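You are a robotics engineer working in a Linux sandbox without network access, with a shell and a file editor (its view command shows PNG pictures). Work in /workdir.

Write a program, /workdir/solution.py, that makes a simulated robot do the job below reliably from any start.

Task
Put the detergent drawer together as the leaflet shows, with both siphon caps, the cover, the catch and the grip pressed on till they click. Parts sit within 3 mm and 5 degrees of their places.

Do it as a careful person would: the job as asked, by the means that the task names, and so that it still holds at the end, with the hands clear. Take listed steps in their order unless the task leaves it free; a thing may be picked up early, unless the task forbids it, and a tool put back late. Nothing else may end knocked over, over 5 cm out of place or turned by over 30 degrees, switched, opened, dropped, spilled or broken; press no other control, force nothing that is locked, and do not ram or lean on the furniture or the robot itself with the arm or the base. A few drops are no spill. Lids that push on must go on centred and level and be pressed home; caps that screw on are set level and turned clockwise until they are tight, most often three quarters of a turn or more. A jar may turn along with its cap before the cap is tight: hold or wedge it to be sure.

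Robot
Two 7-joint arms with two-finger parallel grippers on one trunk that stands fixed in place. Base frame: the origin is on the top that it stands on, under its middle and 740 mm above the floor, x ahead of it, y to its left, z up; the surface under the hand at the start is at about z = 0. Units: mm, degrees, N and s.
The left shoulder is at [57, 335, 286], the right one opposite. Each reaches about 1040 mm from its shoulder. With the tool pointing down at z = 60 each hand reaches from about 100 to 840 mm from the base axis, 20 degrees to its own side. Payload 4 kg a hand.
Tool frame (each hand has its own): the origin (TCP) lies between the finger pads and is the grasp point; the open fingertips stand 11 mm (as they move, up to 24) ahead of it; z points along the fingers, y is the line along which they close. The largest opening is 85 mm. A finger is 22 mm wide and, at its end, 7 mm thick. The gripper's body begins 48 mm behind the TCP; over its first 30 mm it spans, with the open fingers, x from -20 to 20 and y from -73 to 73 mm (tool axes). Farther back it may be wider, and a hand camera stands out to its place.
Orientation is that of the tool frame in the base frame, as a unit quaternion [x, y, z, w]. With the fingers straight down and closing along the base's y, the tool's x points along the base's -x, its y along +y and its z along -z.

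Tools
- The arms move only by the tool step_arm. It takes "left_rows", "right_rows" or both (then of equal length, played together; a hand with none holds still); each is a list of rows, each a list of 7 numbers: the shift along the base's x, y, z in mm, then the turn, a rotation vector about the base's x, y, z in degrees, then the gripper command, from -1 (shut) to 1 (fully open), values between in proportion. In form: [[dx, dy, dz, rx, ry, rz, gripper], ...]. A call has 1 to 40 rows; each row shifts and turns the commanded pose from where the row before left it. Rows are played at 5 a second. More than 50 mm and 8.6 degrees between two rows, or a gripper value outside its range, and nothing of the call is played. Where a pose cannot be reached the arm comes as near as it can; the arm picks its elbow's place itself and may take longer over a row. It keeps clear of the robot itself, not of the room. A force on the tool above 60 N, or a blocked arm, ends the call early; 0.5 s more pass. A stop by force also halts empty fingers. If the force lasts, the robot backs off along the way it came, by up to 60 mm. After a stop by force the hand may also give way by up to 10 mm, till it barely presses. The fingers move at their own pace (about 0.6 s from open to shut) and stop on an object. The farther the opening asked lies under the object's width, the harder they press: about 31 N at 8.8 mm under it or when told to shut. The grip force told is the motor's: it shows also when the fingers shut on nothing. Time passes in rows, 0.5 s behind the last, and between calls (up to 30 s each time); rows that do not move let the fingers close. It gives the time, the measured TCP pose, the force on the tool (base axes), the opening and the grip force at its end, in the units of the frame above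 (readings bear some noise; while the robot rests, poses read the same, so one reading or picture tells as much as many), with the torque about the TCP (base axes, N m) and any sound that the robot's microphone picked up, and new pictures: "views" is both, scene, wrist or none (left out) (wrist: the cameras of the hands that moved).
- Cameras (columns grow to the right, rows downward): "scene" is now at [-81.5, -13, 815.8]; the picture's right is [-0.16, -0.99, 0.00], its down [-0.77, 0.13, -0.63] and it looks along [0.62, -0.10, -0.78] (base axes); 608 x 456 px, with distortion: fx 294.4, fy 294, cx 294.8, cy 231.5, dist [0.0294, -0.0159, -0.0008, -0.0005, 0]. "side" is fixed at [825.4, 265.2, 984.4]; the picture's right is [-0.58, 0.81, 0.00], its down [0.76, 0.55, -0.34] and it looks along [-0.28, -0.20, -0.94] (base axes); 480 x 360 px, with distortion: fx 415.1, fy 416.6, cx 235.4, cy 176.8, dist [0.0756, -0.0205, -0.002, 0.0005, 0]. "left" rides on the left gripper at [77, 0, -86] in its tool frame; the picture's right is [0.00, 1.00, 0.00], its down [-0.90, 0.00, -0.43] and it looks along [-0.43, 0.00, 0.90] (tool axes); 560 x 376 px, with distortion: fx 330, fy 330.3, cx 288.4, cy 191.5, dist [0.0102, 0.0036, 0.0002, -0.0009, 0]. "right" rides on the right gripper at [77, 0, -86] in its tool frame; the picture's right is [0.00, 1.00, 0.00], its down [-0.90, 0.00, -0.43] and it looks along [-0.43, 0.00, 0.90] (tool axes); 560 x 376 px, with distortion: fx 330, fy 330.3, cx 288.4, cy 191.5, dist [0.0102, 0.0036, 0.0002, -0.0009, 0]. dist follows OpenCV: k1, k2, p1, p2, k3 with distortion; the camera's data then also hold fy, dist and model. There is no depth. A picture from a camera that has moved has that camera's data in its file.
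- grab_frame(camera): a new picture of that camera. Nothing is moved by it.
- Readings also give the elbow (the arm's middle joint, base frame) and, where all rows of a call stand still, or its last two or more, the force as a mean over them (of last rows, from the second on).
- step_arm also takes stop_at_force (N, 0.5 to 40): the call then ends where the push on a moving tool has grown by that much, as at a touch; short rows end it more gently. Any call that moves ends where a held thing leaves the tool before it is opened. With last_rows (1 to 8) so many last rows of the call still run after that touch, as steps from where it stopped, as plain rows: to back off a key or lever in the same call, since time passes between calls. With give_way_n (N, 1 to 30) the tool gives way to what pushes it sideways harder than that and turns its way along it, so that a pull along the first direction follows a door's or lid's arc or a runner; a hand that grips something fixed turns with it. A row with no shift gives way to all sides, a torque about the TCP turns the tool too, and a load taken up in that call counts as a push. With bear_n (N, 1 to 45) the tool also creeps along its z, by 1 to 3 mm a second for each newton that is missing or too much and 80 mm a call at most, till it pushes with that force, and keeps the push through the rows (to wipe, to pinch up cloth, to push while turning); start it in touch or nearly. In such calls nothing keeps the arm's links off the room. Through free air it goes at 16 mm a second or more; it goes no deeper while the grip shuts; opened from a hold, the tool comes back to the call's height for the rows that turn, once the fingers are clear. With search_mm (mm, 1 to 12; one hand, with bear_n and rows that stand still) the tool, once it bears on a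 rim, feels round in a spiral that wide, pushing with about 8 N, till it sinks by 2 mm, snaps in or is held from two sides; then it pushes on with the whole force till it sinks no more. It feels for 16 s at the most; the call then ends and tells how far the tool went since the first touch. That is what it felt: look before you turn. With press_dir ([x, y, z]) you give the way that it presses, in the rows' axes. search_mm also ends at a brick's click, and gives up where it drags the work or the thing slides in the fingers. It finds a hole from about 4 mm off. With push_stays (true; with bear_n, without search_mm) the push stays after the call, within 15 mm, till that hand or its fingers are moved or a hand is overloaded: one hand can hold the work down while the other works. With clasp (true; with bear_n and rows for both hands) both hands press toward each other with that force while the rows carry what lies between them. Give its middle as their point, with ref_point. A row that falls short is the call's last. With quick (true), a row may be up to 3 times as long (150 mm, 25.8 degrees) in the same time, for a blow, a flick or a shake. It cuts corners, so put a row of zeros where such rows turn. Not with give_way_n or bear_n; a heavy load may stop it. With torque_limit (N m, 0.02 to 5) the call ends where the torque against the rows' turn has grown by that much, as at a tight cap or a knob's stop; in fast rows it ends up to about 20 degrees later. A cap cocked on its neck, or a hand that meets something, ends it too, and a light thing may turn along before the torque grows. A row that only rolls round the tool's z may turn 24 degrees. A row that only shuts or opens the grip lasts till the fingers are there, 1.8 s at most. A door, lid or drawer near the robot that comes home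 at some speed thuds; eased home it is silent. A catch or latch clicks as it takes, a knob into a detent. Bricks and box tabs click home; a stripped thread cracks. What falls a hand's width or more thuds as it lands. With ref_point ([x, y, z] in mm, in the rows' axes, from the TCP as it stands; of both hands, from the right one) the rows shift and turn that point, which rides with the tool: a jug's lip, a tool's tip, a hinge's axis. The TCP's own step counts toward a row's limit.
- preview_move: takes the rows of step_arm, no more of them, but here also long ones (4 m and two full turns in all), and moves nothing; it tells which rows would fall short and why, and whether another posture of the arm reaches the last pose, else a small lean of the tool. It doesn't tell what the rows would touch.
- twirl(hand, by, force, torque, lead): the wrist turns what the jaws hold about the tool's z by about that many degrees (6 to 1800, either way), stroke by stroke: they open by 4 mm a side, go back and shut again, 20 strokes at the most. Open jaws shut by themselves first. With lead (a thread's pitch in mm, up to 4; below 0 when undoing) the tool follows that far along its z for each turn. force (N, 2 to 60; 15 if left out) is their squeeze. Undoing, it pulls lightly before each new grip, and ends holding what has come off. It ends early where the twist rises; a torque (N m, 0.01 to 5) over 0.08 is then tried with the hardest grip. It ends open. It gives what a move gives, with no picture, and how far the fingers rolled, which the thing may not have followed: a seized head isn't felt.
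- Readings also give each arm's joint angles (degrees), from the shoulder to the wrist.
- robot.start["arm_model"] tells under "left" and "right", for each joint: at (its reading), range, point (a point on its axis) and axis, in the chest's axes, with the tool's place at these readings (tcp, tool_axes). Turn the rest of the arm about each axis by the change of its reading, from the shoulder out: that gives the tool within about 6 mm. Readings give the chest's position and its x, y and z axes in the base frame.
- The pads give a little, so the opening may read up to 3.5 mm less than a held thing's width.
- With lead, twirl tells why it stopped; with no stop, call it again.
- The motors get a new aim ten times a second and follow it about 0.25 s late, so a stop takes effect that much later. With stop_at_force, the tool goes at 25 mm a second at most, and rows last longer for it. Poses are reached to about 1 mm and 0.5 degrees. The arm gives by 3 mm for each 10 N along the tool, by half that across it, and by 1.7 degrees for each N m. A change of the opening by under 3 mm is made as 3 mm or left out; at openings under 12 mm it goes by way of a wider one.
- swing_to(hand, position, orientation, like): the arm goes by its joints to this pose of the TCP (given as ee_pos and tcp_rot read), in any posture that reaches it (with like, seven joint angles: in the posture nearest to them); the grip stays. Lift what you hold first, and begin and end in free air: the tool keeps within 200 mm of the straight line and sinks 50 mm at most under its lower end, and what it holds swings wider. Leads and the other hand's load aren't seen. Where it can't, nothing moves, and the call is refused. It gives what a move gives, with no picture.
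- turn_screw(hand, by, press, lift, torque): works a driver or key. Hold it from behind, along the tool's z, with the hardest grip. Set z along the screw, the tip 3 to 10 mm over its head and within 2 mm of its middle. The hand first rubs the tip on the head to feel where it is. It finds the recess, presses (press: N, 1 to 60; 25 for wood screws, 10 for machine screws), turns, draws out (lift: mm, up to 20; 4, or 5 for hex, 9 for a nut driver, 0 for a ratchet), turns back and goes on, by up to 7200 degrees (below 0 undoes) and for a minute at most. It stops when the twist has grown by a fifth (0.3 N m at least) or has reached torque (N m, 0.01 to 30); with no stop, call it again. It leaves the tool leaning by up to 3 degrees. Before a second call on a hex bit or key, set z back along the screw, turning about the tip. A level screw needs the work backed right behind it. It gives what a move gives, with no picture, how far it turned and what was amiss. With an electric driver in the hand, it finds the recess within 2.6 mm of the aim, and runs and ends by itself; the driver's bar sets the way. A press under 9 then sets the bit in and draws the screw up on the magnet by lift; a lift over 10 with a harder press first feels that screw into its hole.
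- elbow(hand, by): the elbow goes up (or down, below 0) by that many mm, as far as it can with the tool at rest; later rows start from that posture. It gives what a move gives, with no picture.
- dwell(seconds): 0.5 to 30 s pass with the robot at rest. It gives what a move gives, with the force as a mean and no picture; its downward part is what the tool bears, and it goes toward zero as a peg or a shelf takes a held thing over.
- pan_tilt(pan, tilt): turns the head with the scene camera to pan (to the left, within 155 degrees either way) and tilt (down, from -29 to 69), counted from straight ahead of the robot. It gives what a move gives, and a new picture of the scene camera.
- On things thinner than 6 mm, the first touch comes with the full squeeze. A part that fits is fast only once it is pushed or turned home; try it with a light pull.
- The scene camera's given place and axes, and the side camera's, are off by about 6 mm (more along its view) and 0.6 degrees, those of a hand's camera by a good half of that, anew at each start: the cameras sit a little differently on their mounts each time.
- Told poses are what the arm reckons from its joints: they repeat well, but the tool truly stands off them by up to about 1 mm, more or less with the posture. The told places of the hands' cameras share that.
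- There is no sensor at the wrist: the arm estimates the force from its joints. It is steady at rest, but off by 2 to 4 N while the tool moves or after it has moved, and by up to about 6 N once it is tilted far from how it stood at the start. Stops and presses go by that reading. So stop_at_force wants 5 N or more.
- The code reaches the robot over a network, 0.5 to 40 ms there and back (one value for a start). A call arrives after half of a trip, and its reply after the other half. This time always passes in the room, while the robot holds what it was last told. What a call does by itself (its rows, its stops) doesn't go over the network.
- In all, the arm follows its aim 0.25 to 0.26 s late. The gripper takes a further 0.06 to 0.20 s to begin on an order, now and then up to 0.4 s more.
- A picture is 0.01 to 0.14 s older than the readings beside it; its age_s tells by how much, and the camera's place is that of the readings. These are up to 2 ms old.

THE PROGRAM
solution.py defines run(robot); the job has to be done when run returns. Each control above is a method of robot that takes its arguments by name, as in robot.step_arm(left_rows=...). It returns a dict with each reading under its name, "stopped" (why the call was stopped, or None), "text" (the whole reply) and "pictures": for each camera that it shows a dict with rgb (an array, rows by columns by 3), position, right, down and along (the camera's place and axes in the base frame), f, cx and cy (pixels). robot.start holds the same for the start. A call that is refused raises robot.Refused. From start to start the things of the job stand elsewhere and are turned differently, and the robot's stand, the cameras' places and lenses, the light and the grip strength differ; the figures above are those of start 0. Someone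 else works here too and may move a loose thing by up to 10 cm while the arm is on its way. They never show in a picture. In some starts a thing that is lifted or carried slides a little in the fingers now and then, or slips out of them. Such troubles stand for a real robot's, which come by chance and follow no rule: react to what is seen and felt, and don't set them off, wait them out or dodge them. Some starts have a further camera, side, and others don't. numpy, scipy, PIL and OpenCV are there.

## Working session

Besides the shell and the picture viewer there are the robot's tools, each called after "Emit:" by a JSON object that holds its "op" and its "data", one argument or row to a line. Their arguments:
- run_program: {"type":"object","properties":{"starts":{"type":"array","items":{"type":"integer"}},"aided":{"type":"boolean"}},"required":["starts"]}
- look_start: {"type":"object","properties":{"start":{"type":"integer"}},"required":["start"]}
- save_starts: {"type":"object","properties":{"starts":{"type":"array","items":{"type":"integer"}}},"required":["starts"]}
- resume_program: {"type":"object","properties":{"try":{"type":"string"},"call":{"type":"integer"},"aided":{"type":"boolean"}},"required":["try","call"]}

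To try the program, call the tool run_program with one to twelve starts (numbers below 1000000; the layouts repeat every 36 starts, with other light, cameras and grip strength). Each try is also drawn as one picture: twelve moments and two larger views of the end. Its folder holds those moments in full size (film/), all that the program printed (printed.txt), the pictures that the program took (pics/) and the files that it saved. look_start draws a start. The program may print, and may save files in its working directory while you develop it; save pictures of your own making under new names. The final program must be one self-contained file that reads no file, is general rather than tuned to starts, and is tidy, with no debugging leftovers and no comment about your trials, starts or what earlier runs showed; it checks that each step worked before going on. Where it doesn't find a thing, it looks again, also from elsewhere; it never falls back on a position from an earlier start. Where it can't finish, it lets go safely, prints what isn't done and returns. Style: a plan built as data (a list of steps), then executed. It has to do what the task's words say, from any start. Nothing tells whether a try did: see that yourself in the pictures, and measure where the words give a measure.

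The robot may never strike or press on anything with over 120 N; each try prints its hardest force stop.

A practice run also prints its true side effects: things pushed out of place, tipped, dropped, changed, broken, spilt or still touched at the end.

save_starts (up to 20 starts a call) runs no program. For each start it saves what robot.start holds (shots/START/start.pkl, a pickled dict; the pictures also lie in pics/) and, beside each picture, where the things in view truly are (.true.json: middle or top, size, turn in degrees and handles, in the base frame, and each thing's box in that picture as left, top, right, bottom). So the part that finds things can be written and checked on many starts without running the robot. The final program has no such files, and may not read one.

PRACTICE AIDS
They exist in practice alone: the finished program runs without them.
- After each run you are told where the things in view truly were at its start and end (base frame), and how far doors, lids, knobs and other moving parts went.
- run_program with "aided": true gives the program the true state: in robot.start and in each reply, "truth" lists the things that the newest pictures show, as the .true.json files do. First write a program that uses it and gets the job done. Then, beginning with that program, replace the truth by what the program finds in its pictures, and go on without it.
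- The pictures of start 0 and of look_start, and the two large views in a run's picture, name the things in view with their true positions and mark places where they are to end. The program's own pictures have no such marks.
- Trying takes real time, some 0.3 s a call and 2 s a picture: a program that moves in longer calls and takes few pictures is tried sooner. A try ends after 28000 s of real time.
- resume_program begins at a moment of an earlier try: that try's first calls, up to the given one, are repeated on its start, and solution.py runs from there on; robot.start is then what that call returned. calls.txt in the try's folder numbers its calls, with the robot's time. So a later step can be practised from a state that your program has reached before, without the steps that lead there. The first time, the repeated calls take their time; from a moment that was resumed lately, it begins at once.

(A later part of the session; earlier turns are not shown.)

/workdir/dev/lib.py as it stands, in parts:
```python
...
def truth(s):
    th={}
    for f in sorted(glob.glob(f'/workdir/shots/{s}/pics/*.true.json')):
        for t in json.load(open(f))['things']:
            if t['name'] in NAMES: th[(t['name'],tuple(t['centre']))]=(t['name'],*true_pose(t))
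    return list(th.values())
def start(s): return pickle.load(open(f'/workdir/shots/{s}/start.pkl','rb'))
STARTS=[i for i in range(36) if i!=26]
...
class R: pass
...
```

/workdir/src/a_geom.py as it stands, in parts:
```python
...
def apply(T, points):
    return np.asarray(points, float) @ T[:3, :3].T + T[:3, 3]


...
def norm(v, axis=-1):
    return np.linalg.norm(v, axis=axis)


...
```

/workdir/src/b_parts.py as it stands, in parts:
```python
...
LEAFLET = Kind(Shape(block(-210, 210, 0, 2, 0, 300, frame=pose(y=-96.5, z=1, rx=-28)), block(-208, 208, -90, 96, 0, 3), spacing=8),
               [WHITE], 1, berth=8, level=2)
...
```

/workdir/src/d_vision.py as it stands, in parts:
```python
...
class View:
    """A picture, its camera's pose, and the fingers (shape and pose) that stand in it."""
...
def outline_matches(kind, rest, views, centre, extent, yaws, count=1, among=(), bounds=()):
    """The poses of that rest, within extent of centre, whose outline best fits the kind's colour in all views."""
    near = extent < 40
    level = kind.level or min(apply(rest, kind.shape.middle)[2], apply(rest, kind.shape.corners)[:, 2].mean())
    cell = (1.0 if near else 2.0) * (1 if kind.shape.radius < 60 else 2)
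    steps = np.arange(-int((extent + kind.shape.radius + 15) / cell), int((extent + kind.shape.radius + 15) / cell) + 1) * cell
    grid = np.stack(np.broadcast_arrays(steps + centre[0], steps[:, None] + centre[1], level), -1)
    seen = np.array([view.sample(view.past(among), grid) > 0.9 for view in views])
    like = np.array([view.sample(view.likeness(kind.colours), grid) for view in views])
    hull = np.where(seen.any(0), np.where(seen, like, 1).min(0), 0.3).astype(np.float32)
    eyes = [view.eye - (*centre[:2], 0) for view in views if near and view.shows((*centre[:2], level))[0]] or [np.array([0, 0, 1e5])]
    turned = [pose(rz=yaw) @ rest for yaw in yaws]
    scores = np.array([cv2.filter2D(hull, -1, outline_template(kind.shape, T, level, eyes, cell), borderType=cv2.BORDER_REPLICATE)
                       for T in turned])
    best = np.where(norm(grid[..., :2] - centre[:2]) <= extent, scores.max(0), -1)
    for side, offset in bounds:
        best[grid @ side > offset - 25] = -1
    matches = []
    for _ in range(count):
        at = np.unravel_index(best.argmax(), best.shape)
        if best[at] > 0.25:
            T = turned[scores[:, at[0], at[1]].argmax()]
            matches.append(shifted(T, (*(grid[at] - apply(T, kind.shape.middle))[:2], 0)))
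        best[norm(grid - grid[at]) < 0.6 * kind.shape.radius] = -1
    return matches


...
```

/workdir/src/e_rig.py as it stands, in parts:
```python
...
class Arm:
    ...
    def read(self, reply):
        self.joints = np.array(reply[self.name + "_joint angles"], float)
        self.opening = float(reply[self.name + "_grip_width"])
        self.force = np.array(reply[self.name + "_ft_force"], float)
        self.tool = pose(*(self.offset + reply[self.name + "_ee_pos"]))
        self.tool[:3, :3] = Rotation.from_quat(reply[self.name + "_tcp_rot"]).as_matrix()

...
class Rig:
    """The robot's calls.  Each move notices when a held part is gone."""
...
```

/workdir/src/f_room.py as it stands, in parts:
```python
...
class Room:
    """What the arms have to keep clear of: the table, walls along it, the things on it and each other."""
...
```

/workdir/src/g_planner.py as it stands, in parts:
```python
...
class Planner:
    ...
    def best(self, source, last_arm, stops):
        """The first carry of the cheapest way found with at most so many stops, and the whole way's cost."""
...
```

```bash
cd /workdir && cat src/f_room.py src/g_planner.py
```

```text
# ---------------------------------------------------------------- the room, and ways through it

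CELL = 5.0
GROUND = np.stack(np.broadcast_arrays(np.arange(-300, 1201, CELL), np.arange(-900, 1101, CELL)[:, None], 0.0), -1)
CLUTTER_HEIGHT = 45


def placed(balls, T):
    return np.c_[apply(T, balls[:, :3]), balls[:, 3]]


def gap_between(balls, others):
    return (norm(balls[:, None, :3] - others[:, :3]) - balls[:, 3:] - others[:, 3]).min()


def bare_table(view):
    """The cells of GROUND where view shows the table top; its seams are bridged."""
    return cv2.morphologyEx(view.sample(view.bare() * view.open, GROUND), cv2.MORPH_CLOSE, np.ones((3, 3))) > 0.5


def table_axes(top):
    """The directions along and across a long table, from points on it: its long edges run straight."""
    turns = np.array([about_z(a) for a in np.arange(-90, 90, 0.5)])
    across = top @ turns[:, :, 1].T
    low, high = across.min(0), across.max(0)
    at_edge = ((across < low + 25) | (across > high - 25)).sum(0)
    return turns[(at_edge * (high - low < 1.2 * (high - low).min())).argmax()].T[:2]


class Room:
    """What the arms have to keep clear of: the table, walls along it, the things on it and each other."""

    def __init__(self, arms, scene):
        self.arms = arms
        self.things = [Thing("trunk", TRUNK, pose())] + [Thing("column", COLUMN, pose(*arm.chain.shoulder[:2])) for arm in arms]
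        self.from_clutter = np.full(GROUND.shape[:2], 1e3)
        radius = norm(GROUND)
        scene.table = commonest_tint(scene, GROUND[(radius > 120) & (radius < 380)])
        self.tint, wide = scene.table, GROUND * 1.7
        self.top = wide[ndimage.binary_opening(scene.sample(scene.bare(), wide) > 0.5, iterations=3)]
        self.along, self.across = table_axes(self.top)
        self.edges = [(side, (self.top @ side).max()) for side in (self.across, -self.across)]
        self.walls = [(side, max(offset - 20, *(arm.chain.shoulder @ side + 70 for arm in arms))) for side, offset in self.edges]

    def shapes(self, but=()):
        return [(t.kind.shape, t.pose) for t in self.things if t.pose is not None and t not in but]

    def map_clutter(self, views):
        """Marks what is neither bare table nor a known thing."""
        seen = np.any([view.sample(view.past(self.shapes()), GROUND) > 0.9 for view in views], 0)
        clutter = ndimage.binary_opening(seen & ~np.any([bare_table(view) for view in views], 0), np.ones((3, 3)))
        self.from_clutter = CELL * (ndimage.distance_transform_edt(~clutter) - 0.5)

    def gap(self, balls, but=()):
        """How near the balls come to anything but the table top and the arms; 40 at the most."""
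        centres, radii = balls[:, :3], balls[:, 3]
        cells = np.rint((centres[:, :2] - GROUND[0, 0, :2]) / CELL).astype(int).clip(0, np.array(GROUND.shape[1::-1]) - 1)
        gaps = [40, (np.maximum(self.from_clutter[cells[:, 1], cells[:, 0]], centres[:, 2] - CLUTTER_HEIGHT) - radii).min()]
        gaps += [(offset - centres @ side - radii).min() for side, offset in self.walls]
        for thing in self.things:
            if thing.pose is not None and thing not in but:
                shape, local = thing.kind.shape, (centres - thing.pose[:3, 3]) @ thing.pose[:3, :3]
                near = np.maximum(shape.low - local, local - shape.high).max(1) - radii < 40
                if near.any():
                    gaps.append((shape.distance(local[near]) - radii[near]).min() - thing.kind.berth)
        return min(gaps)

    def parked(self, arm):
        """A posture high above the work, close to the arm's own shoulder."""
        return np.array([heading(self.along), 0, 0, 52, 0, 102, 90]) * arm.chain.signs

    def arm_gap(self, arm, joints, hand, but=()):
        """How near the arm and the balls in its hand come to anything, the other arm being parked."""
        other = self.arms[arm is self.arms[0]]
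        other_tool, other_links = other.links(self.parked(other))
        other_links = np.vstack([other_links, placed(np.array([[0, 0, -30, 75], [25, 0, -130, 90]]), other_tool)])
        tool, links = arm.links(joints)
        hand = placed(hand, tool)
        bulky = hand[hand[:, 3] > 10]
        return min(self.gap(np.vstack([links[2:], hand]), but), gap_between(np.vstack([links, bulky]), other_links) - 15,
                   gap_between(bulky, links[:5]) - 10, (np.vstack([links, bulky]) @ (0, 0, 1, -1)).min() - 3)

    def posture(self, arm, tool, hand, also=(), but=()):
        """Joints for tool, and for each pose in also as reached from there, all clear and within range; or None."""
        best = None
        for swivel in (0, 20, -20, 40, -40, 60, -60):
            joints = arm.chain.posture(tool, swivel)
            if joints is None or arm.chain.slack(joints) < 4:
                continue
            joints = arm.chain.follow(joints, tool, 2, keep=2)
            postures = [joints] + [arm.chain.follow(joints, T, 4) for T in also]
            slack = min(map(arm.chain.slack, postures))
            if slack > (best[0] + 3 if best else 5) and all(self.arm_gap(arm, q, hand, but) > 1.5 for q in postures):
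                best = slack, postures
                if slack > 14:
                    break

    def sweep(self, arm, first, last, lift, low):
        """Postures from first to last, the tool raised by lift on the way; with low it is kept no higher than that."""
        ends = [arm.chain.forward(q)[0] for q in (first, last)]
        count = int(max(abs(last - first).max() / 6, norm((ends[1] - ends[0])[:3, 3]) / 15, lift / 6, 1)) + 1
        postures = [first]
        for share in np.arange(1, count) / count:
            joints = first + share * (last - first)
            T = arm.chain.forward(joints)[0]
            rise = np.interp(share, (0, 1), [end[2, 3] for end in ends]) + lift * min(1, 5 * share, 5 - 5 * share) - T[2, 3]
            if low or rise > 0:
                joints = arm.chain.follow(joints, raised(T, rise), 3, keep=2)
            postures.append(joints)
        return postures + [last]

    def route(self, arm, first, last, hand, but=(), lifts=(0, 40, 80, 140, 220), low=False):
        """The postures of a clear way from first to last, or None."""
        def gap(joints):
            return min(self.arm_gap(arm, joints, hand, but), (placed(hand, arm.chain.forward(joints)[0]) @ (0, 0, 1, -1)).min())

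        ends = gap(first) - 1.5, gap(last) - 1.5
        for margin, lift in itertools.product((15, 6), lifts):
            postures = self.sweep(arm, first, last, lift, low)
            needed = [min(margin, ends[0] + 3 * k, ends[1] + 3 * (len(postures) - 1 - k)) for k in range(len(postures))]
            if all(arm.chain.slack(q) > -3 and gap(q) > need for q, need in zip(postures[1:-1], needed[1:-1])):
                return thinned(arm.chain, postures)
        return None


def thinned(chain, postures):
    """The few postures between which plain joint moves stay on the way that all of them make."""
    places = [chain.forward(q)[0][:3, 3] for q in postures]
    kept, first = [], 0
    while first < len(postures) - 1:
        last = first + 1
        for end in range(first + 2, len(postures)):
            between = np.linspace(postures[first], postures[end], end - first + 1)
            stray = np.array([chain.forward(q)[0][:3, 3] for q in between[1:-1]]) - places[first + 1:end]
            if norm(stray).max() > 5 or abs(postures[end] - postures[first]).max() > 100:
                break
            last = end
        kept.append(postures[last])
        first = last
    return kept


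# ---------------------------------------------------------------- choosing hands and grasps

SPREAD = 14        # how much wider than a part the fingers open
APPROACH = 60      # how far before a part the hand stops to look
REGRASP_COST = 22
SWITCH_COST = 5


@dataclass
class Seat:
    """A part's place on the thing named on.  The part meets its guide mouth above there, and may be let go of loose above."""
    on: str
    pose: np.ndarray
    mouth: float
    loose: float
    click: bool = False


@dataclass
class Stance:
    """Postures for taking or leaving a part: at it, backed off along the fingers, and lifted clear."""
    arm: Arm
    at: np.ndarray
    back: np.ndarray
    up: np.ndarray


@dataclass
class Move:
    """One carry of a part; grasp is the tool's pose in the part's frame."""
    grasp: np.ndarray
    width: float
    take: Stance
    leave: Stance
    target: np.ndarray
    seated: bool
    cost: float


@functools.cache
def grasps(kind):
    """All grasps of a kind: tool poses in its frame, widths, costs, and numbers shared by those that differ in depth only."""
    found = []
    face = np.array([(x, 0, -z) for x in np.arange(-10, 11, 1.0) for z in np.arange(0.5, 30, 1.0)])
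    for number, pinch in enumerate(kind.pinches):
        if number and kind.turns > 2:
            turn = pose(rz=pinch.heading)
            found += [(turn @ T, *rest, group + 100 * number) for T, *rest, group in found if group < 100]
            continue
        balls = gripper_balls(min(pinch.width + SPREAD, 85), pinch.width)
        for group, (flip, lean) in enumerate(itertools.product((90, -90), np.arange(-180, 180, 7.5))):
            for depth in pinch.depth - np.arange(0, 11, 1.25):
                tip = pose(*pinch.point, rz=pinch.heading + flip) @ pose(ry=180 + lean) @ pose(z=depth)
                area = min((kind.shape.distance(apply(tip, face + (0, side * (pinch.width / 2 - 0.4), 0))) < 0).sum() for side in (-1, 1))
                T = tip @ pose(z=-fingertip(pinch.width))
                if area > 12 and (kind.shape.distance(apply(T, balls[:, :3])) - balls[:, 3]).min() > 1:
                    found.append((T, pinch.width, pinch.cost + 250 / area + 0.3 * (pinch.depth - depth), group + 100 * number))
    return tuple(map(np.array, zip(*found)))


def load_balls(kind):
    points = kind.shape.points[::len(kind.shape.points) // 70 + 1]
    return np.c_[points, np.zeros(len(points))]


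def reach_cost(arm, tools):
    """A first guess at how hard these tool poses are to reach; infinite where they are out of reach."""
    wrists = tools[:, :3, 3] - arm.chain.hand * tools[:, :3, 2] - arm.chain.shoulder
    near, far = norm(wrists), norm(wrists + (0, 0, 80))
    cost = np.clip((far - 690) / 8, 0, None) + np.clip((300 - near) / 15, 0, None)
    return np.where((np.maximum(near, far) < 728) & (np.minimum(near, far) > 255) & (tools[:, 2, 2] < -0.4), cost, np.inf)


def tilt(tools):
    return np.degrees(np.arccos(np.clip(-tools[..., 2, 2], -1, 1)))


def shunned(avoid, arm, tool):
    """Whether that arm has already failed to get to a pose like this."""
    return any(arm is a and norm(turn_between(tool, T)) < 20 and norm((tool - T)[:3, 3]) < 90 for a, T in avoid)


class Planner:
    """Finds the next carry that brings a part to its seat, by way of the table where one grasp will not do."""

    def __init__(self, room, thing, base, seat, arm, avoid=()):
        self.room, self.thing, self.seat, self.arm, self.avoid = room, thing, seat, arm, avoid
        self.tools, self.widths, self.costs, self.groups = grasps(thing.kind)
        self.tips = fingertip(self.widths)
        self.seats = [base.pose @ seat.pose @ pose(rz=360 * k / thing.kind.turns) for k in range(thing.kind.turns)]
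        self.seat_costs = {arm: [self.guess(arm, raised(T, seat.loose), 4) for T in self.seats] for arm in room.arms}
        self.stances = {}

    def guess(self, arm, T, weight=1):
        """A first guess at the cost of each grasp of the part at pose T."""
        tools = T @ self.tools
        lowest = tools[:, 2, 3] + self.tips * tools[:, 2, 2] - 11 * abs(tools[:, 2, 0]) - (self.widths / 2 + 14) * abs(tools[:, 2, 1])
        clear = (lowest > 1) & (abs(tools[:, 2, 1]) < 0.3)
        for side, offset in self.room.walls:
            clear &= (tools[:, :3, 3] - arm.chain.hand * tools[:, :3, 2]) @ side < offset - 55
        return np.where(clear, reach_cost(arm, tools) + weight * (tilt(tools) / 15) ** 2, np.inf)

    def stance(self, arm, T, grasp, seated):
        key = arm, T.tobytes(), grasp
        if key not in self.stances:
            tool = raised(T, self.seat.loose * seated) @ self.tools[grasp]
            rise = self.seat.mouth - self.seat.loose + 25 if seated else 75
            hand = gripper_balls(min(self.widths[grasp] + SPREAD * (0.6 if seated else 1), 85), self.widths[grasp])
            postures = None
            if not shunned(self.avoid, arm, tool) and self.room.gap(np.vstack([placed(hand, tool @ pose(z=-d)) for d in (0, 20, 40)]), [self.thing]) > 1.5:
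                postures = self.room.posture(arm, tool, hand, (tool @ pose(z=-APPROACH), raised(tool, max(rise, 50))), [self.thing])
            self.stances[key] = postures and Stance(arm, *postures)
        return self.stances[key]

    def moves(self, source, targets, seated, last_arm):
        """The carries from source to any of targets, the cheapest first."""
        options = []
        for arm in self.room.arms:
            taking = self.guess(arm, source) + self.costs + SWITCH_COST * (arm is not last_arm)
            for k, target in enumerate(targets):
                cost = taking + (self.seat_costs[arm][k] if seated else self.guess(arm, target))
                ahead = 0 if seated else self.outlook(target)
                order = np.argsort(cost)[:np.isfinite(cost).sum()]
                options += [(cost[g] + ahead, cost[g], arm, g, target) for g in order[np.unique(self.groups[order], return_index=True)[1]]]
        for _, cost, arm, grasp, target in sorted(options, key=lambda option: option[0])[:6000]:
            take = self.stance(arm, source, grasp, False)
            leave = take and self.stance(arm, target, grasp, seated)
            if leave:
                yield Move(self.tools[grasp], self.widths[grasp], take, leave, target, seated, cost)

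    def outlook(self, T):
        """A first guess at the cost of going on from pose T to the seat."""
        direct = min((self.guess(arm, T) + self.costs + np.min(self.seat_costs[arm], 0)).min() for arm in self.room.arms)
        way = norm((T - self.seats[0])[:2, 3]) + norm((T - self.thing.pose)[:2, 3])
        return min(direct, 100 + 40 * (1 - T[2, 2])) + way / 100

    def spots(self):
        """Poses in which the part can be put down on the bare table."""
        kind, room = self.thing.kind, self.room
        places = [u * room.along + w * room.across for u in range(150, 760, 25) for w in range(-250, 301, 25)]
        gaps = [room.gap(np.array([[*place[:2], z, kind.shape.radius] for z in (5, 25)]), [self.thing]) for place in places]
        chosen = []
        for gap, place in sorted(zip(gaps, places), key=lambda p: norm(p[1] - self.thing.middle) / 12 - p[0]):
            if gap > 12 and all(norm(place - other) > 90 for other in chosen):
                chosen.append(place)
        poses = []
        for rest in kind.rests:
            for place, yaw in itertools.product(chosen[:8], range(0, 360, 15 if rest[2, 2] > 0.9 and kind.turns > 2 else 30)):
                T = pose(rz=yaw) @ rest
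                if rest[2, 2] > -0.9 and not (rest[2, 2] > 0.9 and kind.shape.high[0] < 5):
                    poses.append(shifted(T, place - apply(T, kind.shape.middle) * (1, 1, 0)))
        return poses

    def best(self, source, last_arm, stops):
        """The first carry of the cheapest way found with at most so many stops, and the whole way's cost."""
        direct = next(self.moves(source, self.seats, True, last_arm), None)
        best = (direct, direct.cost) if direct else (None, np.inf)
        if stops and best[1] > REGRASP_COST + 10:
            tried = []
            for move in self.moves(source, self.spots(), False, last_arm):
                if all(norm((move.target - T)[:3, 3]) > 1 or angle(move.target[:3, 2], T[:3, 2]) > 1 for T in tried):
                    tried.append(move.target)
                    cost = move.cost + REGRASP_COST + self.best(move.target, move.take.arm, stops - 1)[1]
                    if cost < np.inf or len(tried) > 5:
                        return (move, cost) if cost < best[1] else best
        return best

    def next_move(self):
        for stops in (1, 2):
            move, _ = self.best(self.thing.pose, self.arm, stops)
            if move:
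                return move
        raise Failed(f"no grasp takes the {self.thing.name} to its seat")
```

```bash
cd /workdir && cat src/h_job.py src/i_plan.py; cat dev/dbg.py dev/lib.py dev/t8.py build.py
```

```text
# ---------------------------------------------------------------- skills

GOOD = 0.6     # the share of a thing's edges that has to show


class Moved(Failed):
    """A thing is not where the plan had it."""


def direction(azimuth, tilt):
    """Downward, tilted toward an azimuth."""
    return about_z(azimuth) @ about_y(-tilt) @ (0, 0, -1)


def levelled(kind, T):
    """T turned about the thing's middle into the rest that it is nearest to, if it is near one."""
    for rest in kind.rests:
        for up in (rest[2, :3], rest[2, :3] * (-1, 1, 1)):
            if angle(T[2, :3], up) < 3:
                middle = pose(*apply(T, kind.shape.middle))
                return middle @ pose(0, 0, 0, *np.degrees(np.cross(T[:3, :3] @ up, (0, 0, 1)))) @ inverse(middle) @ T
    return T


def flipped(kind, T):
    return T @ pose(*kind.shape.middle) @ pose(rx=180) @ pose(*-kind.shape.middle)


class Job:
    """The things that the robot can do; each raises Failed if it did not work."""

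    def __init__(self, robot):
        self.rig = Rig(robot)
        self.room = Room(self.rig.arms, View(robot.start["pictures"]["scene"]))
        self.arm = self.rig.arms[0]
        self.things, self.seats, self.avoid = {}, {}, []
        for arm in self.rig.arms:
            self.view(arm, robot.start["pictures"][arm.name])

    # ------------------------------------------------------------ getting about

    def hand(self, arm):
        balls = gripper_balls(max(arm.opening, arm.asked), min(arm.opening, arm.asked))
        return np.vstack([balls, placed(load_balls(arm.load.kind), arm.held)]) if arm.load else balls

    def travel(self, arm, joints):
        """Takes the arm to a posture by a clear way."""
        way = functools.partial(self.room.route, arm, hand=self.hand(arm), but=[arm.load], low=bool(arm.load))
        postures = way(arm.joints, joints)
        for height in (150, 300) * (postures is None):
            stops = [arm.chain.follow(q, raised(arm.chain.forward(q)[0], height), 6, keep=2) for q in (arm.joints, joints)]
            for middle in (stops, [self.room.parked(arm)], [stops[0], self.room.parked(arm), stops[1]]):
                if postures is None and all(arm.chain.slack(q) > 0 for q in middle):
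                    legs = [way(a, b) for a, b in itertools.pairwise([arm.joints, *middle, joints])]
                    postures = sum(legs, []) if all(legs) else None
        if postures is None:
            raise Failed(f"the {arm.name} arm finds no clear way")
        for posture in postures:
            self.rig.swing(arm, posture)

    def park(self, arm):
        if abs(arm.joints - self.room.parked(arm)).max() > 10:
            self.travel(arm, self.room.parked(arm))

    def go(self, arm, joints, opening=None):
        """Parks the other arm and takes this one to a posture, where it opens to opening."""
        if arm is not self.arm:
            self.park(self.arm)
            self.arm = arm
        if opening is not None and opening < arm.asked:
            self.rig.set_fingers(arm, opening)
        try:
            self.travel(arm, joints)
        except Failed:
            self.avoid.append((arm, arm.chain.forward(joints)[0]))
            raise
        if opening is not None:
            self.rig.set_fingers(arm, opening)

    # ------------------------------------------------------------ looking

    def view(self, arm, picture=None):
        picture = picture or self.rig.picture(arm)
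        if arm.mounting is None:
            arm.mounting, _ = calibrate(picture, arm.opening)
            note("calibrated", arm.name, _, (NOMINAL_CAMERA @ arm.mounting)[:3, 3])  #DBG
        view = View(picture, arm.mounting, (finger_shape(arm.opening), camera_pose(picture) @ inverse(NOMINAL_CAMERA)))
        if arm.table is None:
            arm.table = commonest_tint(view, self.room.top[::3], self.room.tint)
        view.table = arm.table
        record(view, arm)  #DBG
        return view

    def look_at(self, target, distances, directions, opening=60):
        """A view of target along the first of directions that a hand can take."""
        options = []
        for (k, along), distance, arm in itertools.product(enumerate(directions), distances, self.rig.arms):
            aim = Rotation.align_vectors([along], [(0, 0, 1)])[0].as_rotvec(degrees=True)
            for roll in range(0, 360, 30):
                tool = pose(*(target - distance * along), *aim) @ pose(rz=roll) @ inverse(NOMINAL_CAMERA)
                joints = arm.chain.posture(tool, 0)
                if joints is not None and tilt(tool) < 65:
                    effort = abs(joints - arm.joints).max() / 40 + 2 * SWITCH_COST * (arm is not self.arm) + tilt(tool) / 15
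                    options.append((4 * k + 4 * distances.index(distance) + effort, arm, tool))
        hand = gripper_balls(opening, opening) + (0, 0, 0, 10)
        for _, arm, tool in sorted(options, key=lambda option: option[0]):
            postures = not shunned(self.avoid, arm, tool) and self.room.posture(arm, tool, hand)
            if postures:
                self.go(arm, postures[0], opening)
                return self.view(arm)
        raise Failed("no hand can take the view that is needed")

    def look_down(self, target, distance):
        outward = heading(target)
        return self.look_at(target, [distance, 1.25 * distance], [direction(outward + a, t) for a, t in
                                                                  ((0, 0), (0, 15), (180, 15), (0, 30), (180, 30), (0, 45))], 85)

    def scan(self, offset=0):
        """Views of the whole table within reach."""
        targets = [(190, 150), (190, -130), (470, -130), (750, -130), (750, 150), (470, 150)]
        return [self.look_down((u + offset) * self.room.along + (w + offset / 2) * self.room.across, 480 - abs(offset)) for u, w in targets]

    def detect(self, thing, views, centre, extent, rests):
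        """The best fit of a thing in views, among the others whose places are known; or None."""
        others = [t for t in self.room.things if t is not thing and t.pose is not None]
        fits = []
        if thing.kind in (COMB, FLAP):
            slots = [self.things["stand"].pose @ pose(x, 0, 5) for x in (-25, 25)]
            fits += [settle(thing.kind, T, views, self.room.shapes([thing])) for T in slots]
            rests = [rest for rest in rests if rest[2, 2] < 0.9]
        fits += search(thing.kind, rests, views, centre, extent, self.room.shapes([thing]), self.room.edges)
        fits = [f for f in fits if f.support > GOOD and not any(
            t.kind.shape.distance(apply(inverse(t.pose) @ f.pose, thing.kind.shape.middle[None]))[0] < 2 for t in others)]
        note("detect", thing.name, [(round(f.support, 2), int(f.score), apply(f.pose, thing.kind.shape.middle).round()) for f in sorted(fits, key=lambda f: -f.score)][:3])  #DBG
        return max(fits, key=lambda f: f.score, default=None)

    def survey(self, wanted):
        """Parks the arms, then finds each of the wanted things (name, kind, how it lies) and what else is in the way."""
        for arm in self.rig.arms:
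            self.rig.swing(arm, self.room.parked(arm))
        for name, kind, _ in wanted:
            self.things[name] = Thing(name, kind)
        self.room.things += self.things.values()
        views = []
        for offset in (0, 90, -90):
            views += self.scan(offset)
            for name, kind, rest in wanted:
                thing = self.things[name]
                if thing.pose is None and (kind not in (COMB, FLAP) or self.things["stand"].pose is not None):
                    centre = 480 * self.room.along
                    found = self.detect(thing, views, centre, 560, kind.rests if offset else [kind.rests[rest]])
                    thing.pose = found and levelled(kind, found.pose)
            missing = [name for name, thing in self.things.items() if thing.pose is None]
            if not missing:
                break
        else:
            raise Failed("not found: " + ", ".join(missing))
        leaflet = self.things["leaflet"]
        leaflet.pose = fit_against_table(LEAFLET.shape, leaflet.pose, views)
        self.room.walls = [max(self.room.walls, key=lambda wall: wall[0] @ leaflet.middle)]
        self.room.map_clutter(views)
        overlay(views, self.room.shapes(), self.room)  #DBG

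    def relocate(self, thing, views=()):
        """Finds a thing that is no longer where it was: nearby, from other sides, then anywhere."""
        centre = thing.middle * (1, 1, 0)
        tries = [(lambda: list(views), 130), (lambda: [self.look_down(centre, 300)], 200), (self.scan, 600), (lambda: self.scan(90), 600)]
        for take, extent in tries:
            views = take()
            found = views and self.detect(thing, views, centre, extent, thing.kind.rests)
            if found:
                self.put(thing, levelled(thing.kind, found.pose))
                overlay(views, [(thing.kind.shape, thing.pose)])  #DBG
                return
        raise Failed(f"the {thing.name} is nowhere to be seen")

    def put(self, thing, T):
        """Notes where a thing is, and with it what has been fitted to it."""
        thing.pose = T
        for part, seat in self.seats.items():
            if seat.on == thing.name:
                self.put(part, T @ seat.pose)

    def find_open_end(self, thing):
        """Looks at the ends of a part that lies on its side to tell which has the socket."""
        for _ in range(2):
            axis = heading(thing.pose[:3, 2])
            view = self.look_at(thing.middle, [150, 190], [direction(axis + a + b, t) for t, b in ((45, 0), (36, 0), (45, 25), (45, -25))
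                                                           for a in (0, 180)])
            found = settle(thing.kind, thing.pose, [view], self.room.shapes([thing]))
            if found.support > GOOD:
                thing.pose = levelled(thing.kind, found.pose)
                for T in (thing.pose, flipped(thing.kind, thing.pose)):
                    hole = hollow(thing.kind, T, view)
                    if hole is not None:
                        thing.pose = T if hole > 0.35 else flipped(thing.kind, T)
                        note("hole", hole, found.support)  #DBG
                        overlay([view], [(thing.kind.shape, thing.pose)])  #DBG
                        return
            else:
                self.relocate(thing, [view])
        raise Failed(f"the open end of the {thing.name} was not seen")

    def measure_load(self, arm, view):
        """Finds how the part sits in the fingers."""
        kind, frame = arm.load.kind, arm.tool @ pose(z=fingertip(arm.opening) - 8)
        best = None
        for x, z, lean in [(0, 0, 0), *itertools.product((0, -4, 4), (0, 4, 8, -4), (0, -10, 10))]:
            start = frame @ pose(x, 0, z, ry=lean) @ inverse(frame) @ arm.tool @ arm.held
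            found = fit(kind.shape, start, [view], (2, 0.3, 2, 0.4, 2, 0.4), frame, (8, 4, 2, 2))
            best = found if best is None or found.score > best.score else best
            if best.support > 0.8:
                break
        change = inverse(arm.tool @ arm.held) @ best.pose  #DBG
        note("in hand", round(best.support, 2), int(best.length), (inverse(arm.tool) @ best.pose - arm.held)[:3, 3], turn_between(np.eye(4), change))  #DBG
        if best.support > 0.5:
            arm.held = inverse(arm.tool) @ best.pose
        arm.load.pose = arm.tool @ arm.held

    def measure(self, thing, view):
        """Corrects the pose of a thing that others are fitted to."""
        among = self.room.shapes([thing])
        found = fit(thing.kind.shape, thing.pose, [view], (4, 4, 1.5, 0.4, 0.4, 3), reaches=(8, 4, 2, 2), among=among)
        if found.support < 0.75:
            found = max(found, settle(thing.kind, thing.pose, [view], among), key=lambda f: f.score)
        note("measure", thing.name, round(found.support, 2), int(found.length), (found.pose - thing.pose)[:3, 3], turn_between(thing.pose, found.pose))  #DBG
        if found.support < GOOD:
            raise Moved(f"the {thing.name} is not where it was")
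        self.put(thing, found.pose)

    # ------------------------------------------------------------ handling

    def take(self, thing, move):
        arm = move.take.arm
        self.go(arm, move.take.back, min(move.width + SPREAD, 85))
        view = self.view(arm)
        found = settle(thing.kind, thing.pose, [view], self.room.shapes([thing]))
        note("take", thing.name, round(found.support, 2), int(found.length), (found.pose - thing.pose)[:3, 3], turn_between(thing.pose, found.pose))  #DBG
        overlay([view], [(thing.kind.shape, found.pose)])  #DBG
        if found.support < GOOD:
            self.relocate(thing, [view])
            raise Moved(f"the {thing.name} has moved")
        thing.pose = levelled(thing.kind, found.pose)
        goal = thing.pose @ move.grasp
        self.rig.step(arm, goal @ pose(z=-30))
        stopped = self.rig.step(arm, goal @ pose(z=-8), 5, stop_at_force=10) or self.rig.step(arm, goal, 2, stop_at_force=10)
        if stopped and norm((arm.tool - goal)[:3, 3]) > 2.5:
            raise Failed(f"the fingers met something beside the {thing.name}")
        self.rig.set_fingers(arm, 0)
        note("gripped", arm.opening, move.width, (inverse(goal) @ arm.tool)[:3, 3], arm.force)  #DBG
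        if not max(move.width - 4, 1) < arm.opening < move.width + 2.5:
            raise Failed(f"the fingers did not close on the {thing.name}")
        arm.load, arm.held_width = thing, arm.opening
        arm.held = shifted(inverse(move.grasp), (inverse(arm.tool) @ goal)[:3, 3] * (1, 0, 1))
        self.rig.step(arm, raised(arm.tool, 20), 5, stop_at_force=20)
        self.rig.step(arm, raised(goal, 75))

    def let_go(self, arm, spread):
        thing, arm.load = arm.load, None
        if thing:
            thing.pose = arm.tool @ arm.held
        self.rig.set_fingers(arm, min(arm.opening + spread, 85))
        self.rig.step(arm, arm.tool @ pose(z=-APPROACH), 10)

    def set_down(self, arm, target):
        view = self.view(arm)
        self.measure_load(arm, view)
        overlay([view], [(arm.load.kind.shape, arm.load.pose)])  #DBG
        goal = target @ inverse(arm.held)
        self.rig.step(arm, raised(goal, 25))
        self.rig.step(arm, raised(goal, 7), 6)
        self.rig.step(arm, raised(goal, -5), 1, stop_at_force=5)
        note("set down", (arm.tool - goal)[:3, 3], arm.force)  #DBG
        thing = arm.load
        self.let_go(arm, SPREAD)
        thing.pose = target

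    def insert(self, arm, seat, target):
        thing, base = arm.load, self.things[seat.on]
        place = inverse(base.pose) @ target
        for above in (10, 4, 4):
            view = self.view(arm)
            self.measure_load(arm, view)
            self.measure(base, view)
            overlay([view], [(thing.kind.shape, thing.pose), (base.kind.shape, base.pose)])  #DBG
            goal = base.pose @ place @ inverse(arm.held)
            off = norm((inverse(base.pose @ place) @ thing.pose)[:2, 3])
            note("off", off)  #DBG
            self.rig.step(arm, shifted(goal, (seat.mouth + above) * base.pose[:3, 2]), 8)
            if off < 1.5 and above < 10:
                break
        for force in (8, 20):
            self.rig.step(arm, shifted(goal, -4 * base.pose[:3, 2]), 1.5, stop_at_force=force)
            note("pushed", force, (arm.tool - goal)[:3, 3], arm.force, self.rig.clicks)  #DBG
        view = self.view(arm)  #DBG
        self.measure_load(arm, view)  #DBG
        self.measure(base, view)  #DBG
        note("rel", (inverse(base.pose @ place) @ thing.pose)[:3, 3])  #DBG
        self.let_go(arm, 0.6 * SPREAD)
        self.seats[thing] = seat
        thing.pose = base.pose @ seat.pose

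    def press(self, thing):
        """Presses on the middle of a part's top with the closed fingertips."""
        top = apply(thing.pose, (0, 0, thing.kind.shape.high[2]))
        options = []
        for arm, yaw, lean in itertools.product(self.rig.arms, range(0, 360, 15), (0, 10, -10, 20, -20, 30, -30)):
            tool = pose(*top, rz=yaw) @ pose(ry=180 + lean) @ pose(-7 * np.sign(lean), 0, -fingertip(0))
            cost = reach_cost(arm, tool[None])[0] + (lean / 5) ** 2 + norm(turn_between(arm.tool, tool)) / 30 + 20 * (arm is not self.arm)
            options += [(cost, arm, tool)] * bool(cost < np.inf)
        for _, arm, tool in sorted(options, key=lambda option: option[0]):
            postures = self.room.posture(arm, tool, gripper_balls(0, 0), [raised(tool, 40)], [thing])
            if postures and not shunned(self.avoid, arm, raised(tool, 40)):
                self.go(arm, postures[1], 0)
                self.rig.step(arm, raised(tool, 22))
                for force in (6, 20, 36):
                    self.rig.step(arm, raised(tool, -16), 1.5, stop_at_force=force)
                    note("pressed", force, (arm.tool - tool)[:3, 3], arm.force, self.rig.clicks)  #DBG
                self.rig.step(arm, raised(tool, 45))
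                return
        raise Failed(f"no hand can press on the {thing.name}")

    def mount(self, name, seat):
        """Brings a part to its seat and presses it home."""
        thing = self.things[name]
        if thing.kind is CAP:
            self.find_open_end(thing)
        while thing not in self.seats:
            move = Planner(self.room, thing, self.things[seat.on], seat, self.arm, self.avoid).next_move()
            arm = move.take.arm
            note("MOVE", name, arm.name, round(tilt(thing.pose @ move.grasp)), round(tilt(move.target @ move.grasp)), move.width, move.seated, move.target[:3, 3])  #DBG
            self.take(thing, move)
            self.go(arm, move.leave.up)
            if move.seated:
                self.insert(arm, seat, move.target)
            else:
                self.set_down(arm, move.target)
        if seat.click:
            self.press(thing)
        view = self.view(self.arm)  #DBG
        self.measure(self.things[seat.on], view)  #DBG
        found = fit(thing.kind.shape, thing.pose, [view], (2, 2, 4, 2, 2, 2), reaches=(8, 4, 2, 2), among=self.room.shapes([thing]))  #DBG
        note("check", found.support, (inverse(thing.pose) @ found.pose)[:3, 3], turn_between(thing.pose, found.pose))  #DBG
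        overlay([view], [(thing.kind.shape, found.pose)])  #DBG

    def clear_hands(self):
        for arm in self.rig.arms:
            self.park(arm)


# ---------------------------------------------------------------- the plan

# What stands on the table, and in which of its rests; each is looked for among the ones before it.
THINGS = [("leaflet", LEAFLET, 0), ("body", BODY, 0), ("stand", STAND, 0), ("liquid flap", FLAP, 0), ("powder comb", COMB, 0),
          ("softener cover", COVER, 0), ("front panel", PANEL, 0), ("release catch", CATCH, 0), ("first siphon cap", CAP, 1),
          ("second siphon cap", CAP, 1), ("grip", GRIP, 0)]

# The leaflet's steps, in its order.
PLAN = [
    (Job.survey, THINGS),
    (Job.mount, "powder comb", Seat("body", pose(-70, -31.5, 3), mouth=47, loose=6)),
    (Job.mount, "liquid flap", Seat("body", pose(45, -31.5, 3), mouth=47, loose=6)),
    (Job.mount, "first siphon cap", Seat("body", pose(-88, 31.5, 3), mouth=33, loose=16, click=True)),
    (Job.mount, "second siphon cap", Seat("body", pose(-32, 31.5, 3), mouth=33, loose=16, click=True)),
    (Job.mount, "softener cover", Seat("body", pose(-60, 31.5, 45.5), mouth=4.5, loose=1, click=True)),
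    (Job.mount, "release catch", Seat("body", pose(60, 31.5, 40), mouth=12, loose=3, click=True)),
    (Job.mount, "front panel", Seat("body", pose(135.5, 0, 0), mouth=50, loose=1)),
    (Job.mount, "grip", Seat("front panel", pose(0, 0, 70), mouth=10, loose=3, click=True)),
    (Job.clear_hands,),
]


def run(robot):
    job = Job(robot)
    for skill, *arguments in PLAN:
        try:
            skill(job, *arguments)
        except Failed as failure:
            note("FAILED", failure)
            print(failure)
            if job.arm.load: job.let_go(job.arm, 10)
            if skill is Job.survey: return


import pickle, time, traceback
np.set_printoptions(precision=2, suppress=True, linewidth=220)
_D = dict(calls=0, pics=0, clock=0, n=0, views=[])
def note(*a):
    with open('log.txt', 'a') as f:
        print(f"[{_D['calls']} {_D['clock']:.0f}s]", *[round(float(x), 2) if isinstance(x, (float, np.floating)) else x for x in a], file=f)
def trace(tool, reply):
    _D['calls'] += 1; _D['clock'] = reply['clock']
    extra = [l for l in reply['text'].split('\n') if 'sound' in l.lower() or 'click' in l.lower() or 'thud' in l.lower()]
    st = reply['stopped']
    if extra or (st and 'touch' not in str(st) and 'grown' not in str(st)): note('  >>', tool, st, [e[:160] for e in extra])
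def record(view, arm):
    view.number = _D['pics']; _D['pics'] += 1
    if view.number > 1: _D['calls'] += 1
    pickle.dump(dict(pic=view.lens, mounting=arm.mounting, table=arm.table, opening=arm.opening, arm=arm.name, tool=arm.tool, held=arm.held, load=arm.load and arm.load.name), open(f'v{view.number:03d}.pkl', 'wb'))
def overlay(views, items, room=None):
    for view in views:
        f = 2; im = cv2.resize(np.asarray(view.lens['rgb'])[..., ::-1], None, fx=f, fy=f, interpolation=cv2.INTER_CUBIC)
        for sh, T in items:
            idx = sh.seen_from(apply(inverse(T), view.eye))
            if len(idx):
                for u, v in ((view.pixels(apply(T, sh.points[idx])) + .5) * f - .5).clip(-100, 5000): cv2.circle(im, (int(u * 16), int(v * 16)), 14, (0, 255, 255), -1, cv2.LINE_AA, 4)
        cv2.putText(im, str(view.number), (10, 40), 0, 1.3, (0, 0, 255), 3)
        cv2.imwrite(f'o{view.number:03d}.jpg', im, [1, 88])
    note('  (view', *[v.number for v in views], ')')
    if room is not None: pickle.dump((room.from_clutter.astype('f2'), [(t.name, t.pose) for t in room.things], room.walls), open('room.pkl', 'wb'))
_run = run
def run(robot):
    t = time.process_time()
    try: _run(robot)
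    except Exception: note(traceback.format_exc()); raise
    finally: note('END cpu', time.process_time() - t, 'pics', _D['pics'])
import glob,pickle,json,time,sys
for _f in sorted(glob.glob('/workdir/src/*.py')): exec(compile(open(_f).read(),_f,'exec'))
np.set_printoptions(precision=2,suppress=True,linewidth=200)
def draw(view,items,f=2,crop=True,m=25):
    im=cv2.resize(np.asarray(view.lens['rgb'])[...,::-1],None,fx=f,fy=f,interpolation=cv2.INTER_CUBIC); al=[]
    for sh,T in items:
        idx=sh.seen_from(apply(inverse(T),view.eye)); uv=(view.pixels(apply(T,sh.points[idx]))+.5)*f-.5; al.append(uv)
        for u,v in uv.clip(-100,5000): cv2.circle(im,(int(u*16),int(v*16)),12,(0,255,255),-1,cv2.LINE_AA,4)
    if crop and al:
        uv=np.vstack(al); a=np.maximum(uv.min(0)-m,0).astype(int); b=np.maximum(uv.max(0)+m,a+5).astype(int); im=im[a[1]:b[1],a[0]:b[0]]
    return im
def tile(ims,W=1800):
    rows=[];cur=[];w=0
    for im in ims:
        if not im.size: continue
        if w+im.shape[1]>W and cur: rows.append(cur);cur=[];w=0
        cur.append(im[:,:W]);w+=cur[-1].shape[1]
    rows.append(cur); out=[]
    for r in rows:
        H=max(i.shape[0] for i in r); R=np.zeros((H,W,3),'u1'); x=0
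        for i in r: R[:i.shape[0],x:x+i.shape[1]]=i; x+=i.shape[1]
        out.append(R)
    return np.vstack(out)
NAMES={'detergent drawer body':(BODY,4),'drawer front panel':(PANEL,-4),'drawer grip':(GRIP,0),'liquid flap':(FLAP,0),'powder comb':(COMB,0),'release catch':(CATCH,0),'siphon cap':(CAP,0),'slotted drying stand':(STAND,0),'softener cover':(COVER,0),'detergent drawer leaflet':(LEAFLET,0)}
def true_pose(t):
    k,dx=NAMES[t['name']]; T=pose(*t['centre'],rz=t['yaw'])
    if k is CAP: return k,T@pose(ry=90)@pose(z=-19.5)
    return k,T@pose(-dx,0,-t['size'][2]/2)
def truth(s):
    th={}
    for f in sorted(glob.glob(f'/workdir/shots/{s}/pics/*.true.json')):
        for t in json.load(open(f))['things']:
            if t['name'] in NAMES: th[(t['name'],tuple(t['centre']))]=(t['name'],*true_pose(t))
    return list(th.values())
def start(s): return pickle.load(open(f'/workdir/shots/{s}/start.pkl','rb'))
STARTS=[i for i in range(36) if i!=26]
GRID=np.stack(np.meshgrid(np.arange(150,800,10),np.arange(-150,350,10),[0]),-1).reshape(-1,3).astype(float)
def handview(pic,M,w,table=None):
    v=View(pic,M,(finger_shape(w),camera_pose(pic)@inverse(NOMINAL_CAMERA))); v.table=commonest_tint(v,GRID) if table is None else table; return v
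def loadpic(r,n):
    p=json.load(open(f'/workdir/runs/{r}/pics/{n}.json')); p['rgb']=cv2.imread(f'/workdir/runs/{r}/pics/{n}.png')[...,::-1].copy(); return p
def note(*a): print(*a)
def record(*a): pass
def overlay(*a): pass
def trace(*a): pass
def rundir(r): return glob.glob(f'/workdir/runs/{int(r):03d}_*')[0]
def runview(r,n):
    d=pickle.load(open(f'{rundir(r)}/v{n:03d}.pkl','rb')); v=View(d['pic'],d['mounting'],(finger_shape(d['opening']),camera_pose(d['pic'])@inverse(NOMINAL_CAMERA))); v.table=d['table']; v.d=d; return v
class R: pass
def runjob(r):
    o=R(); d=rundir(r); s=int(d.split('start')[1]); o.start=start(s%36); o.start['pictures']={c:loadpic(d.split('/')[-1],'000_'+c) for c in('left','right','scene')}; return Job(o),s
exec(open('/workdir/dev/lib.py').read())
for r in sys.argv[1].split(','):
    job,s=runjob(r); job.rig.swing=lambda *a:None; vs=[runview(r,n) for n in range(2,8)]; job.scan=lambda o:vs if o==0 else []
    t=time.time()
    try: job.survey(THINGS)
    except Failed as e: print(e)
    print(time.time()-t)
    for t in job.things.values():
        if t.pose is None: continue
        T=min([q[2] for q in truth(s%36) if q[1] is t.kind],key=lambda T:norm(apply(T,t.kind.shape.middle)-t.middle)); print(t.name,(t.middle-apply(T,t.kind.shape.middle)).round(1),turn_between(T,t.pose).round(),end='; ')
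    cv2.imwrite('/workdir/pics/a.png',tile([draw(v,job.room.shapes(),1,False) for v in vs]+[np.dstack([(job.room.from_clutter*4).clip(0,255).astype('u1').T[::-1,::-1]]*3)],1680))
import glob,sys,re
s=''.join(open(f).read() for f in sorted(glob.glob('/workdir/src/*.py')))
if 'final' in sys.argv: s=''.join(l for l in s.splitlines(True) if not l.rstrip().endswith('#DBG'))
else:
    s+=open('/workdir/dev/dbg.py').read()
    for f in sys.argv[1:]: s+=open(f).read()
open('/workdir/solution.py','w').write(s); compile(s,'solution','exec'); print(len(s.splitlines()),'lines')
```

```bash
cd /workdir && cat > dev/t9.py <<'EOF'
exec(open('/workdir/dev/lib.py').read())
for s in STARTS:
    o=R(); o.start=start(s); room=Room(Rig(o).arms,View(o.start['pictures']['scene']))
    d=[(round(min(off-(apply(T,k.shape.corners)@side).max() for side,off in room.edges)),round(min(off-apply(T,k.shape.middle)@side for side,off in room.edges)),n) for n,k,T in truth(s) if k is not LEAFLET]
    print(s,[round(e[1]) for e in room.edges],sorted(d)[:2])
EOF
python dev/t9.py
```

```text
0 [391, 484] [(155, 286, 'detergent drawer body'), (181, 202, 'siphon cap')]
1 [433, 445] [(161, 246, 'detergent drawer body'), (327, 339, 'release catch')]
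2 [400, 484] [(221, 286, 'detergent drawer body'), (298, 366, 'softener cover')]
3 [349, 541] [(107, 182, 'drawer front panel'), (306, 320, 'siphon cap')]
4 [410, 479] [(148, 281, 'detergent drawer body'), (227, 303, 'drawer front panel')]
5 [374, 502] [(91, 217, 'detergent drawer body'), (336, 356, 'siphon cap')]
6 [451, 438] [(149, 278, 'detergent drawer body'), (274, 294, 'siphon cap')]
7 [391, 493] [(142, 268, 'detergent drawer body'), (257, 335, 'drawer front panel')]
8 [443, 436] [(217, 261, 'drawer front panel'), (226, 316, 'detergent drawer body')]
9 [444, 452] [(93, 220, 'detergent drawer body'), (295, 307, 'release catch')]
10 [449, 443] [(199, 285, 'detergent drawer body'), (225, 237, 'release catch')]
11 [450, 442] [(165, 225, 'drawer front panel'), (211, 337, 'detergent drawer body')]
12 [405, 480] [(226, 292, 'detergent drawer body'), (306, 335, 'drawer grip')]
13 [400, 485] [(170, 271, 'detergent drawer body'), (296, 318, 'siphon cap')]
14 [396, 494] [(94, 228, 'detergent drawer body'), (238, 289, 'drawer front panel')]
15 [407, 479] [(194, 290, 'detergent drawer body'), (265, 286, 'drawer grip')]
16 [349, 523] [(87, 218, 'detergent drawer body'), (250, 298, 'slotted drying stand')]
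17 [397, 481] [(119, 249, 'detergent drawer body'), (298, 319, 'siphon cap')]
18 [453, 436] [(238, 326, 'detergent drawer body'), (286, 347, 'slotted drying stand')]
19 [400, 484] [(145, 280, 'detergent drawer body'), (232, 310, 'drawer front panel')]
20 [391, 484] [(138, 252, 'detergent drawer body'), (204, 218, 'siphon cap')]
21 [400, 476] [(176, 263, 'detergent drawer body'), (278, 300, 'siphon cap')]
22 [374, 502] [(90, 223, 'detergent drawer body'), (151, 229, 'drawer front panel')]
23 [401, 484] [(172, 234, 'drawer front panel'), (214, 342, 'detergent drawer body')]
24 [450, 416] [(166, 304, 'detergent drawer body'), (183, 249, 'drawer front panel')]
25 [397, 499] [(69, 207, 'detergent drawer body'), (285, 315, 'liquid flap')]
27 [384, 504] [(60, 170, 'detergent drawer body'), (216, 289, 'drawer front panel')]
28 [407, 486] [(150, 288, 'detergent drawer body'), (239, 291, 'drawer front panel')]
29 [349, 511] [(113, 239, 'detergent drawer body'), (244, 256, 'release catch')]
30 [392, 502] [(115, 247, 'detergent drawer body'), (243, 300, 'drawer front panel')]
31 [405, 488] [(103, 229, 'detergent drawer body'), (300, 339, 'drawer grip')]
32 [408, 470] [(134, 263, 'detergent drawer body'), (272, 347, 'drawer front panel')]
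33 [390, 493] [(98, 232, 'detergent drawer body'), (178, 255, 'drawer front panel')]
34 [433, 451] [(141, 267, 'detergent drawer body'), (276, 334, 'slotted drying stand')]
35 [400, 484] [(117, 252, 'detergent drawer body'), (186, 265, 'drawer front panel')]
```

```bash
cd /workdir && python - <<'EOF'
import re
p='src/d_vision.py'; s=open(p).read()
s=s.replace("""    hull = np.where(seen.any(0), np.where(seen, like, 1).min(0), 0.3).astype(np.float32)
""","""    inland = np.min([offset - grid @ side for side, offset in bounds] + [np.full(grid.shape[:2], np.inf)], 0)
    hull = np.where(seen.any(0) & (inland > 30), np.where(seen, like, 1).min(0), 0.3).astype(np.float32)
""")
s=s.replace("""    best = np.where(norm(grid[..., :2] - centre[:2]) <= extent, scores.max(0), -1)
    for side, offset in bounds:
        best[grid @ side > offset - 25] = -1
""","""    best = np.where((norm(grid[..., :2] - centre[:2]) <= extent) & (inland > 65), scores.max(0), -1)
""")
open(p,'w').write(s)
EOF
python dev/t8.py 9
```

```text
calibrated left 0.9598319958430708 [ 77.1    1.73 -94.6 ]
calibrated right 0.976284881036176 [ 79.71  -2.18 -90.3 ]
detect leaflet [(0.69, 211, array([ 534., -330.,  133.]))]
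detect body [(0.86, 2158, array([513., 132.,  24.]))]
detect stand [(0.77, 378, array([677.,  78.,   7.]))]
detect liquid flap [(0.88, 184, array([655.,  71.,  35.]))]
detect powder comb [(0.85, 179, array([703.,  85.,  34.]))]
detect softener cover [(0.92, 830, array([552., -94.,  11.]))]
detect front panel [(0.89, 673, array([328., 109.,  36.])), (0.79, 489, array([336., 108.,  36.]))]
detect release catch [(0.86, 104, array([232., -70.,   7.]))]
detect first siphon cap [(0.95, 198, array([384., -70.,   6.])), (0.95, 197, array([384., -70.,   6.])), (0.95, 197, array([384., -70.,   6.]))]
detect second siphon cap [(0.91, 177, array([682., -93.,   7.])), (0.91, 177, array([682., -93.,   7.])), (0.93, 152, array([682., -93.,   7.]))]
detect grip [(0.85, 265, array([ 199., -167.,    6.])), (0.85, 265, array([ 197., -166.,    7.])), (0.8, 229, array([ 203., -170.,    7.]))]
16.849080085754395
leaflet [-4.9  1.1 -0.5] [ 0. -0. -0.]; body [-1.8 -1.6 -2.4] [0. 0. 0.]; stand [-2.5 -2.3 -2.1] [   0.    0. -180.]; liquid flap [-0.8 -1.6 -3. ] [  -0.   -0. -179.]; powder comb [-1.1 -1.9 -3.8] [  -0.   -0. -179.]; softener cover [-0.8 -1.4 -2.2] [-0.  0. -0.]; front panel [-1.3 -0.5 -3.7] [0. 0. 0.]; release catch [-1.1 -0.9 -2.7] [  -0.    0. -118.]; first siphon cap [-1.2  0.1 -3.5] [ -0.   0. 180.]; second siphon cap [-0.2 -1.1 -2.3] [   0.   -0. -179.]; grip [-0.1 -0.4 -1.6] [  -0.   -0. -180.]; 
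```

```bash
cd /workdir && python build.py
```

```text
1448 lines
```

Emit:
{"op": "run_program", "data": {
  "starts": [4]
}}

```text
start 4: the program ran to its end; ended at 549 s after 324 calls; force stops 0; side effects: none; picture: runs/010_start4/film.png
truly, at the start (base frame, mm): detergent drawer body middle [515.0, 134.0, 26.0], turned -98.0 degrees; liquid flap middle [656.0, 73.0, 38.0], turned -164.0 degrees; powder comb middle [704.0, 87.0, 38.0], turned -164.0 degrees; drawer front panel middle [329.0, 110.0, 40.0], turned -13.0 degrees; siphon cap middle [682.0, -92.0, 9.0], turned 161.0 degrees; siphon cap middle [385.0, -70.0, 9.0], turned 94.0 degrees; softener cover middle [553.0, -93.0, 13.0], turned 144.0 degrees; release catch middle [233.0, -69.0, 10.0], turned 118.0 degrees; drawer grip middle [199.0, -167.0, 8.0], turned -124.0 degrees; slotted drying stand middle [680.0, 80.0, 9.0], turned -164.0 degrees; detergent drawer leaflet middle [556.0, -326.0, 133.0], turned -170.0 degrees
truly, at the end (base frame, mm): detergent drawer body middle [515.0, 134.0, 26.0], turned -96.0 degrees; liquid flap middle [480.0, 97.0, 37.0], turned 84.0 degrees; powder comb middle [486.0, 212.0, 53.0], turned -97.0 degrees; drawer front panel middle [501.0, 8.0, 41.0], turned -96.0 degrees; siphon cap middle [551.0, 166.0, 24.0], turned 86.0 degrees; siphon cap middle [568.0, 241.0, 24.0], turned 108.0 degrees; softener cover middle [557.0, 194.0, 61.0], turned -98.0 degrees; release catch middle [541.0, 75.0, 50.0], turned 22.0 degrees; drawer grip middle [501.0, 4.0, 79.0], turned 84.0 degrees
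the body is not where it was
```

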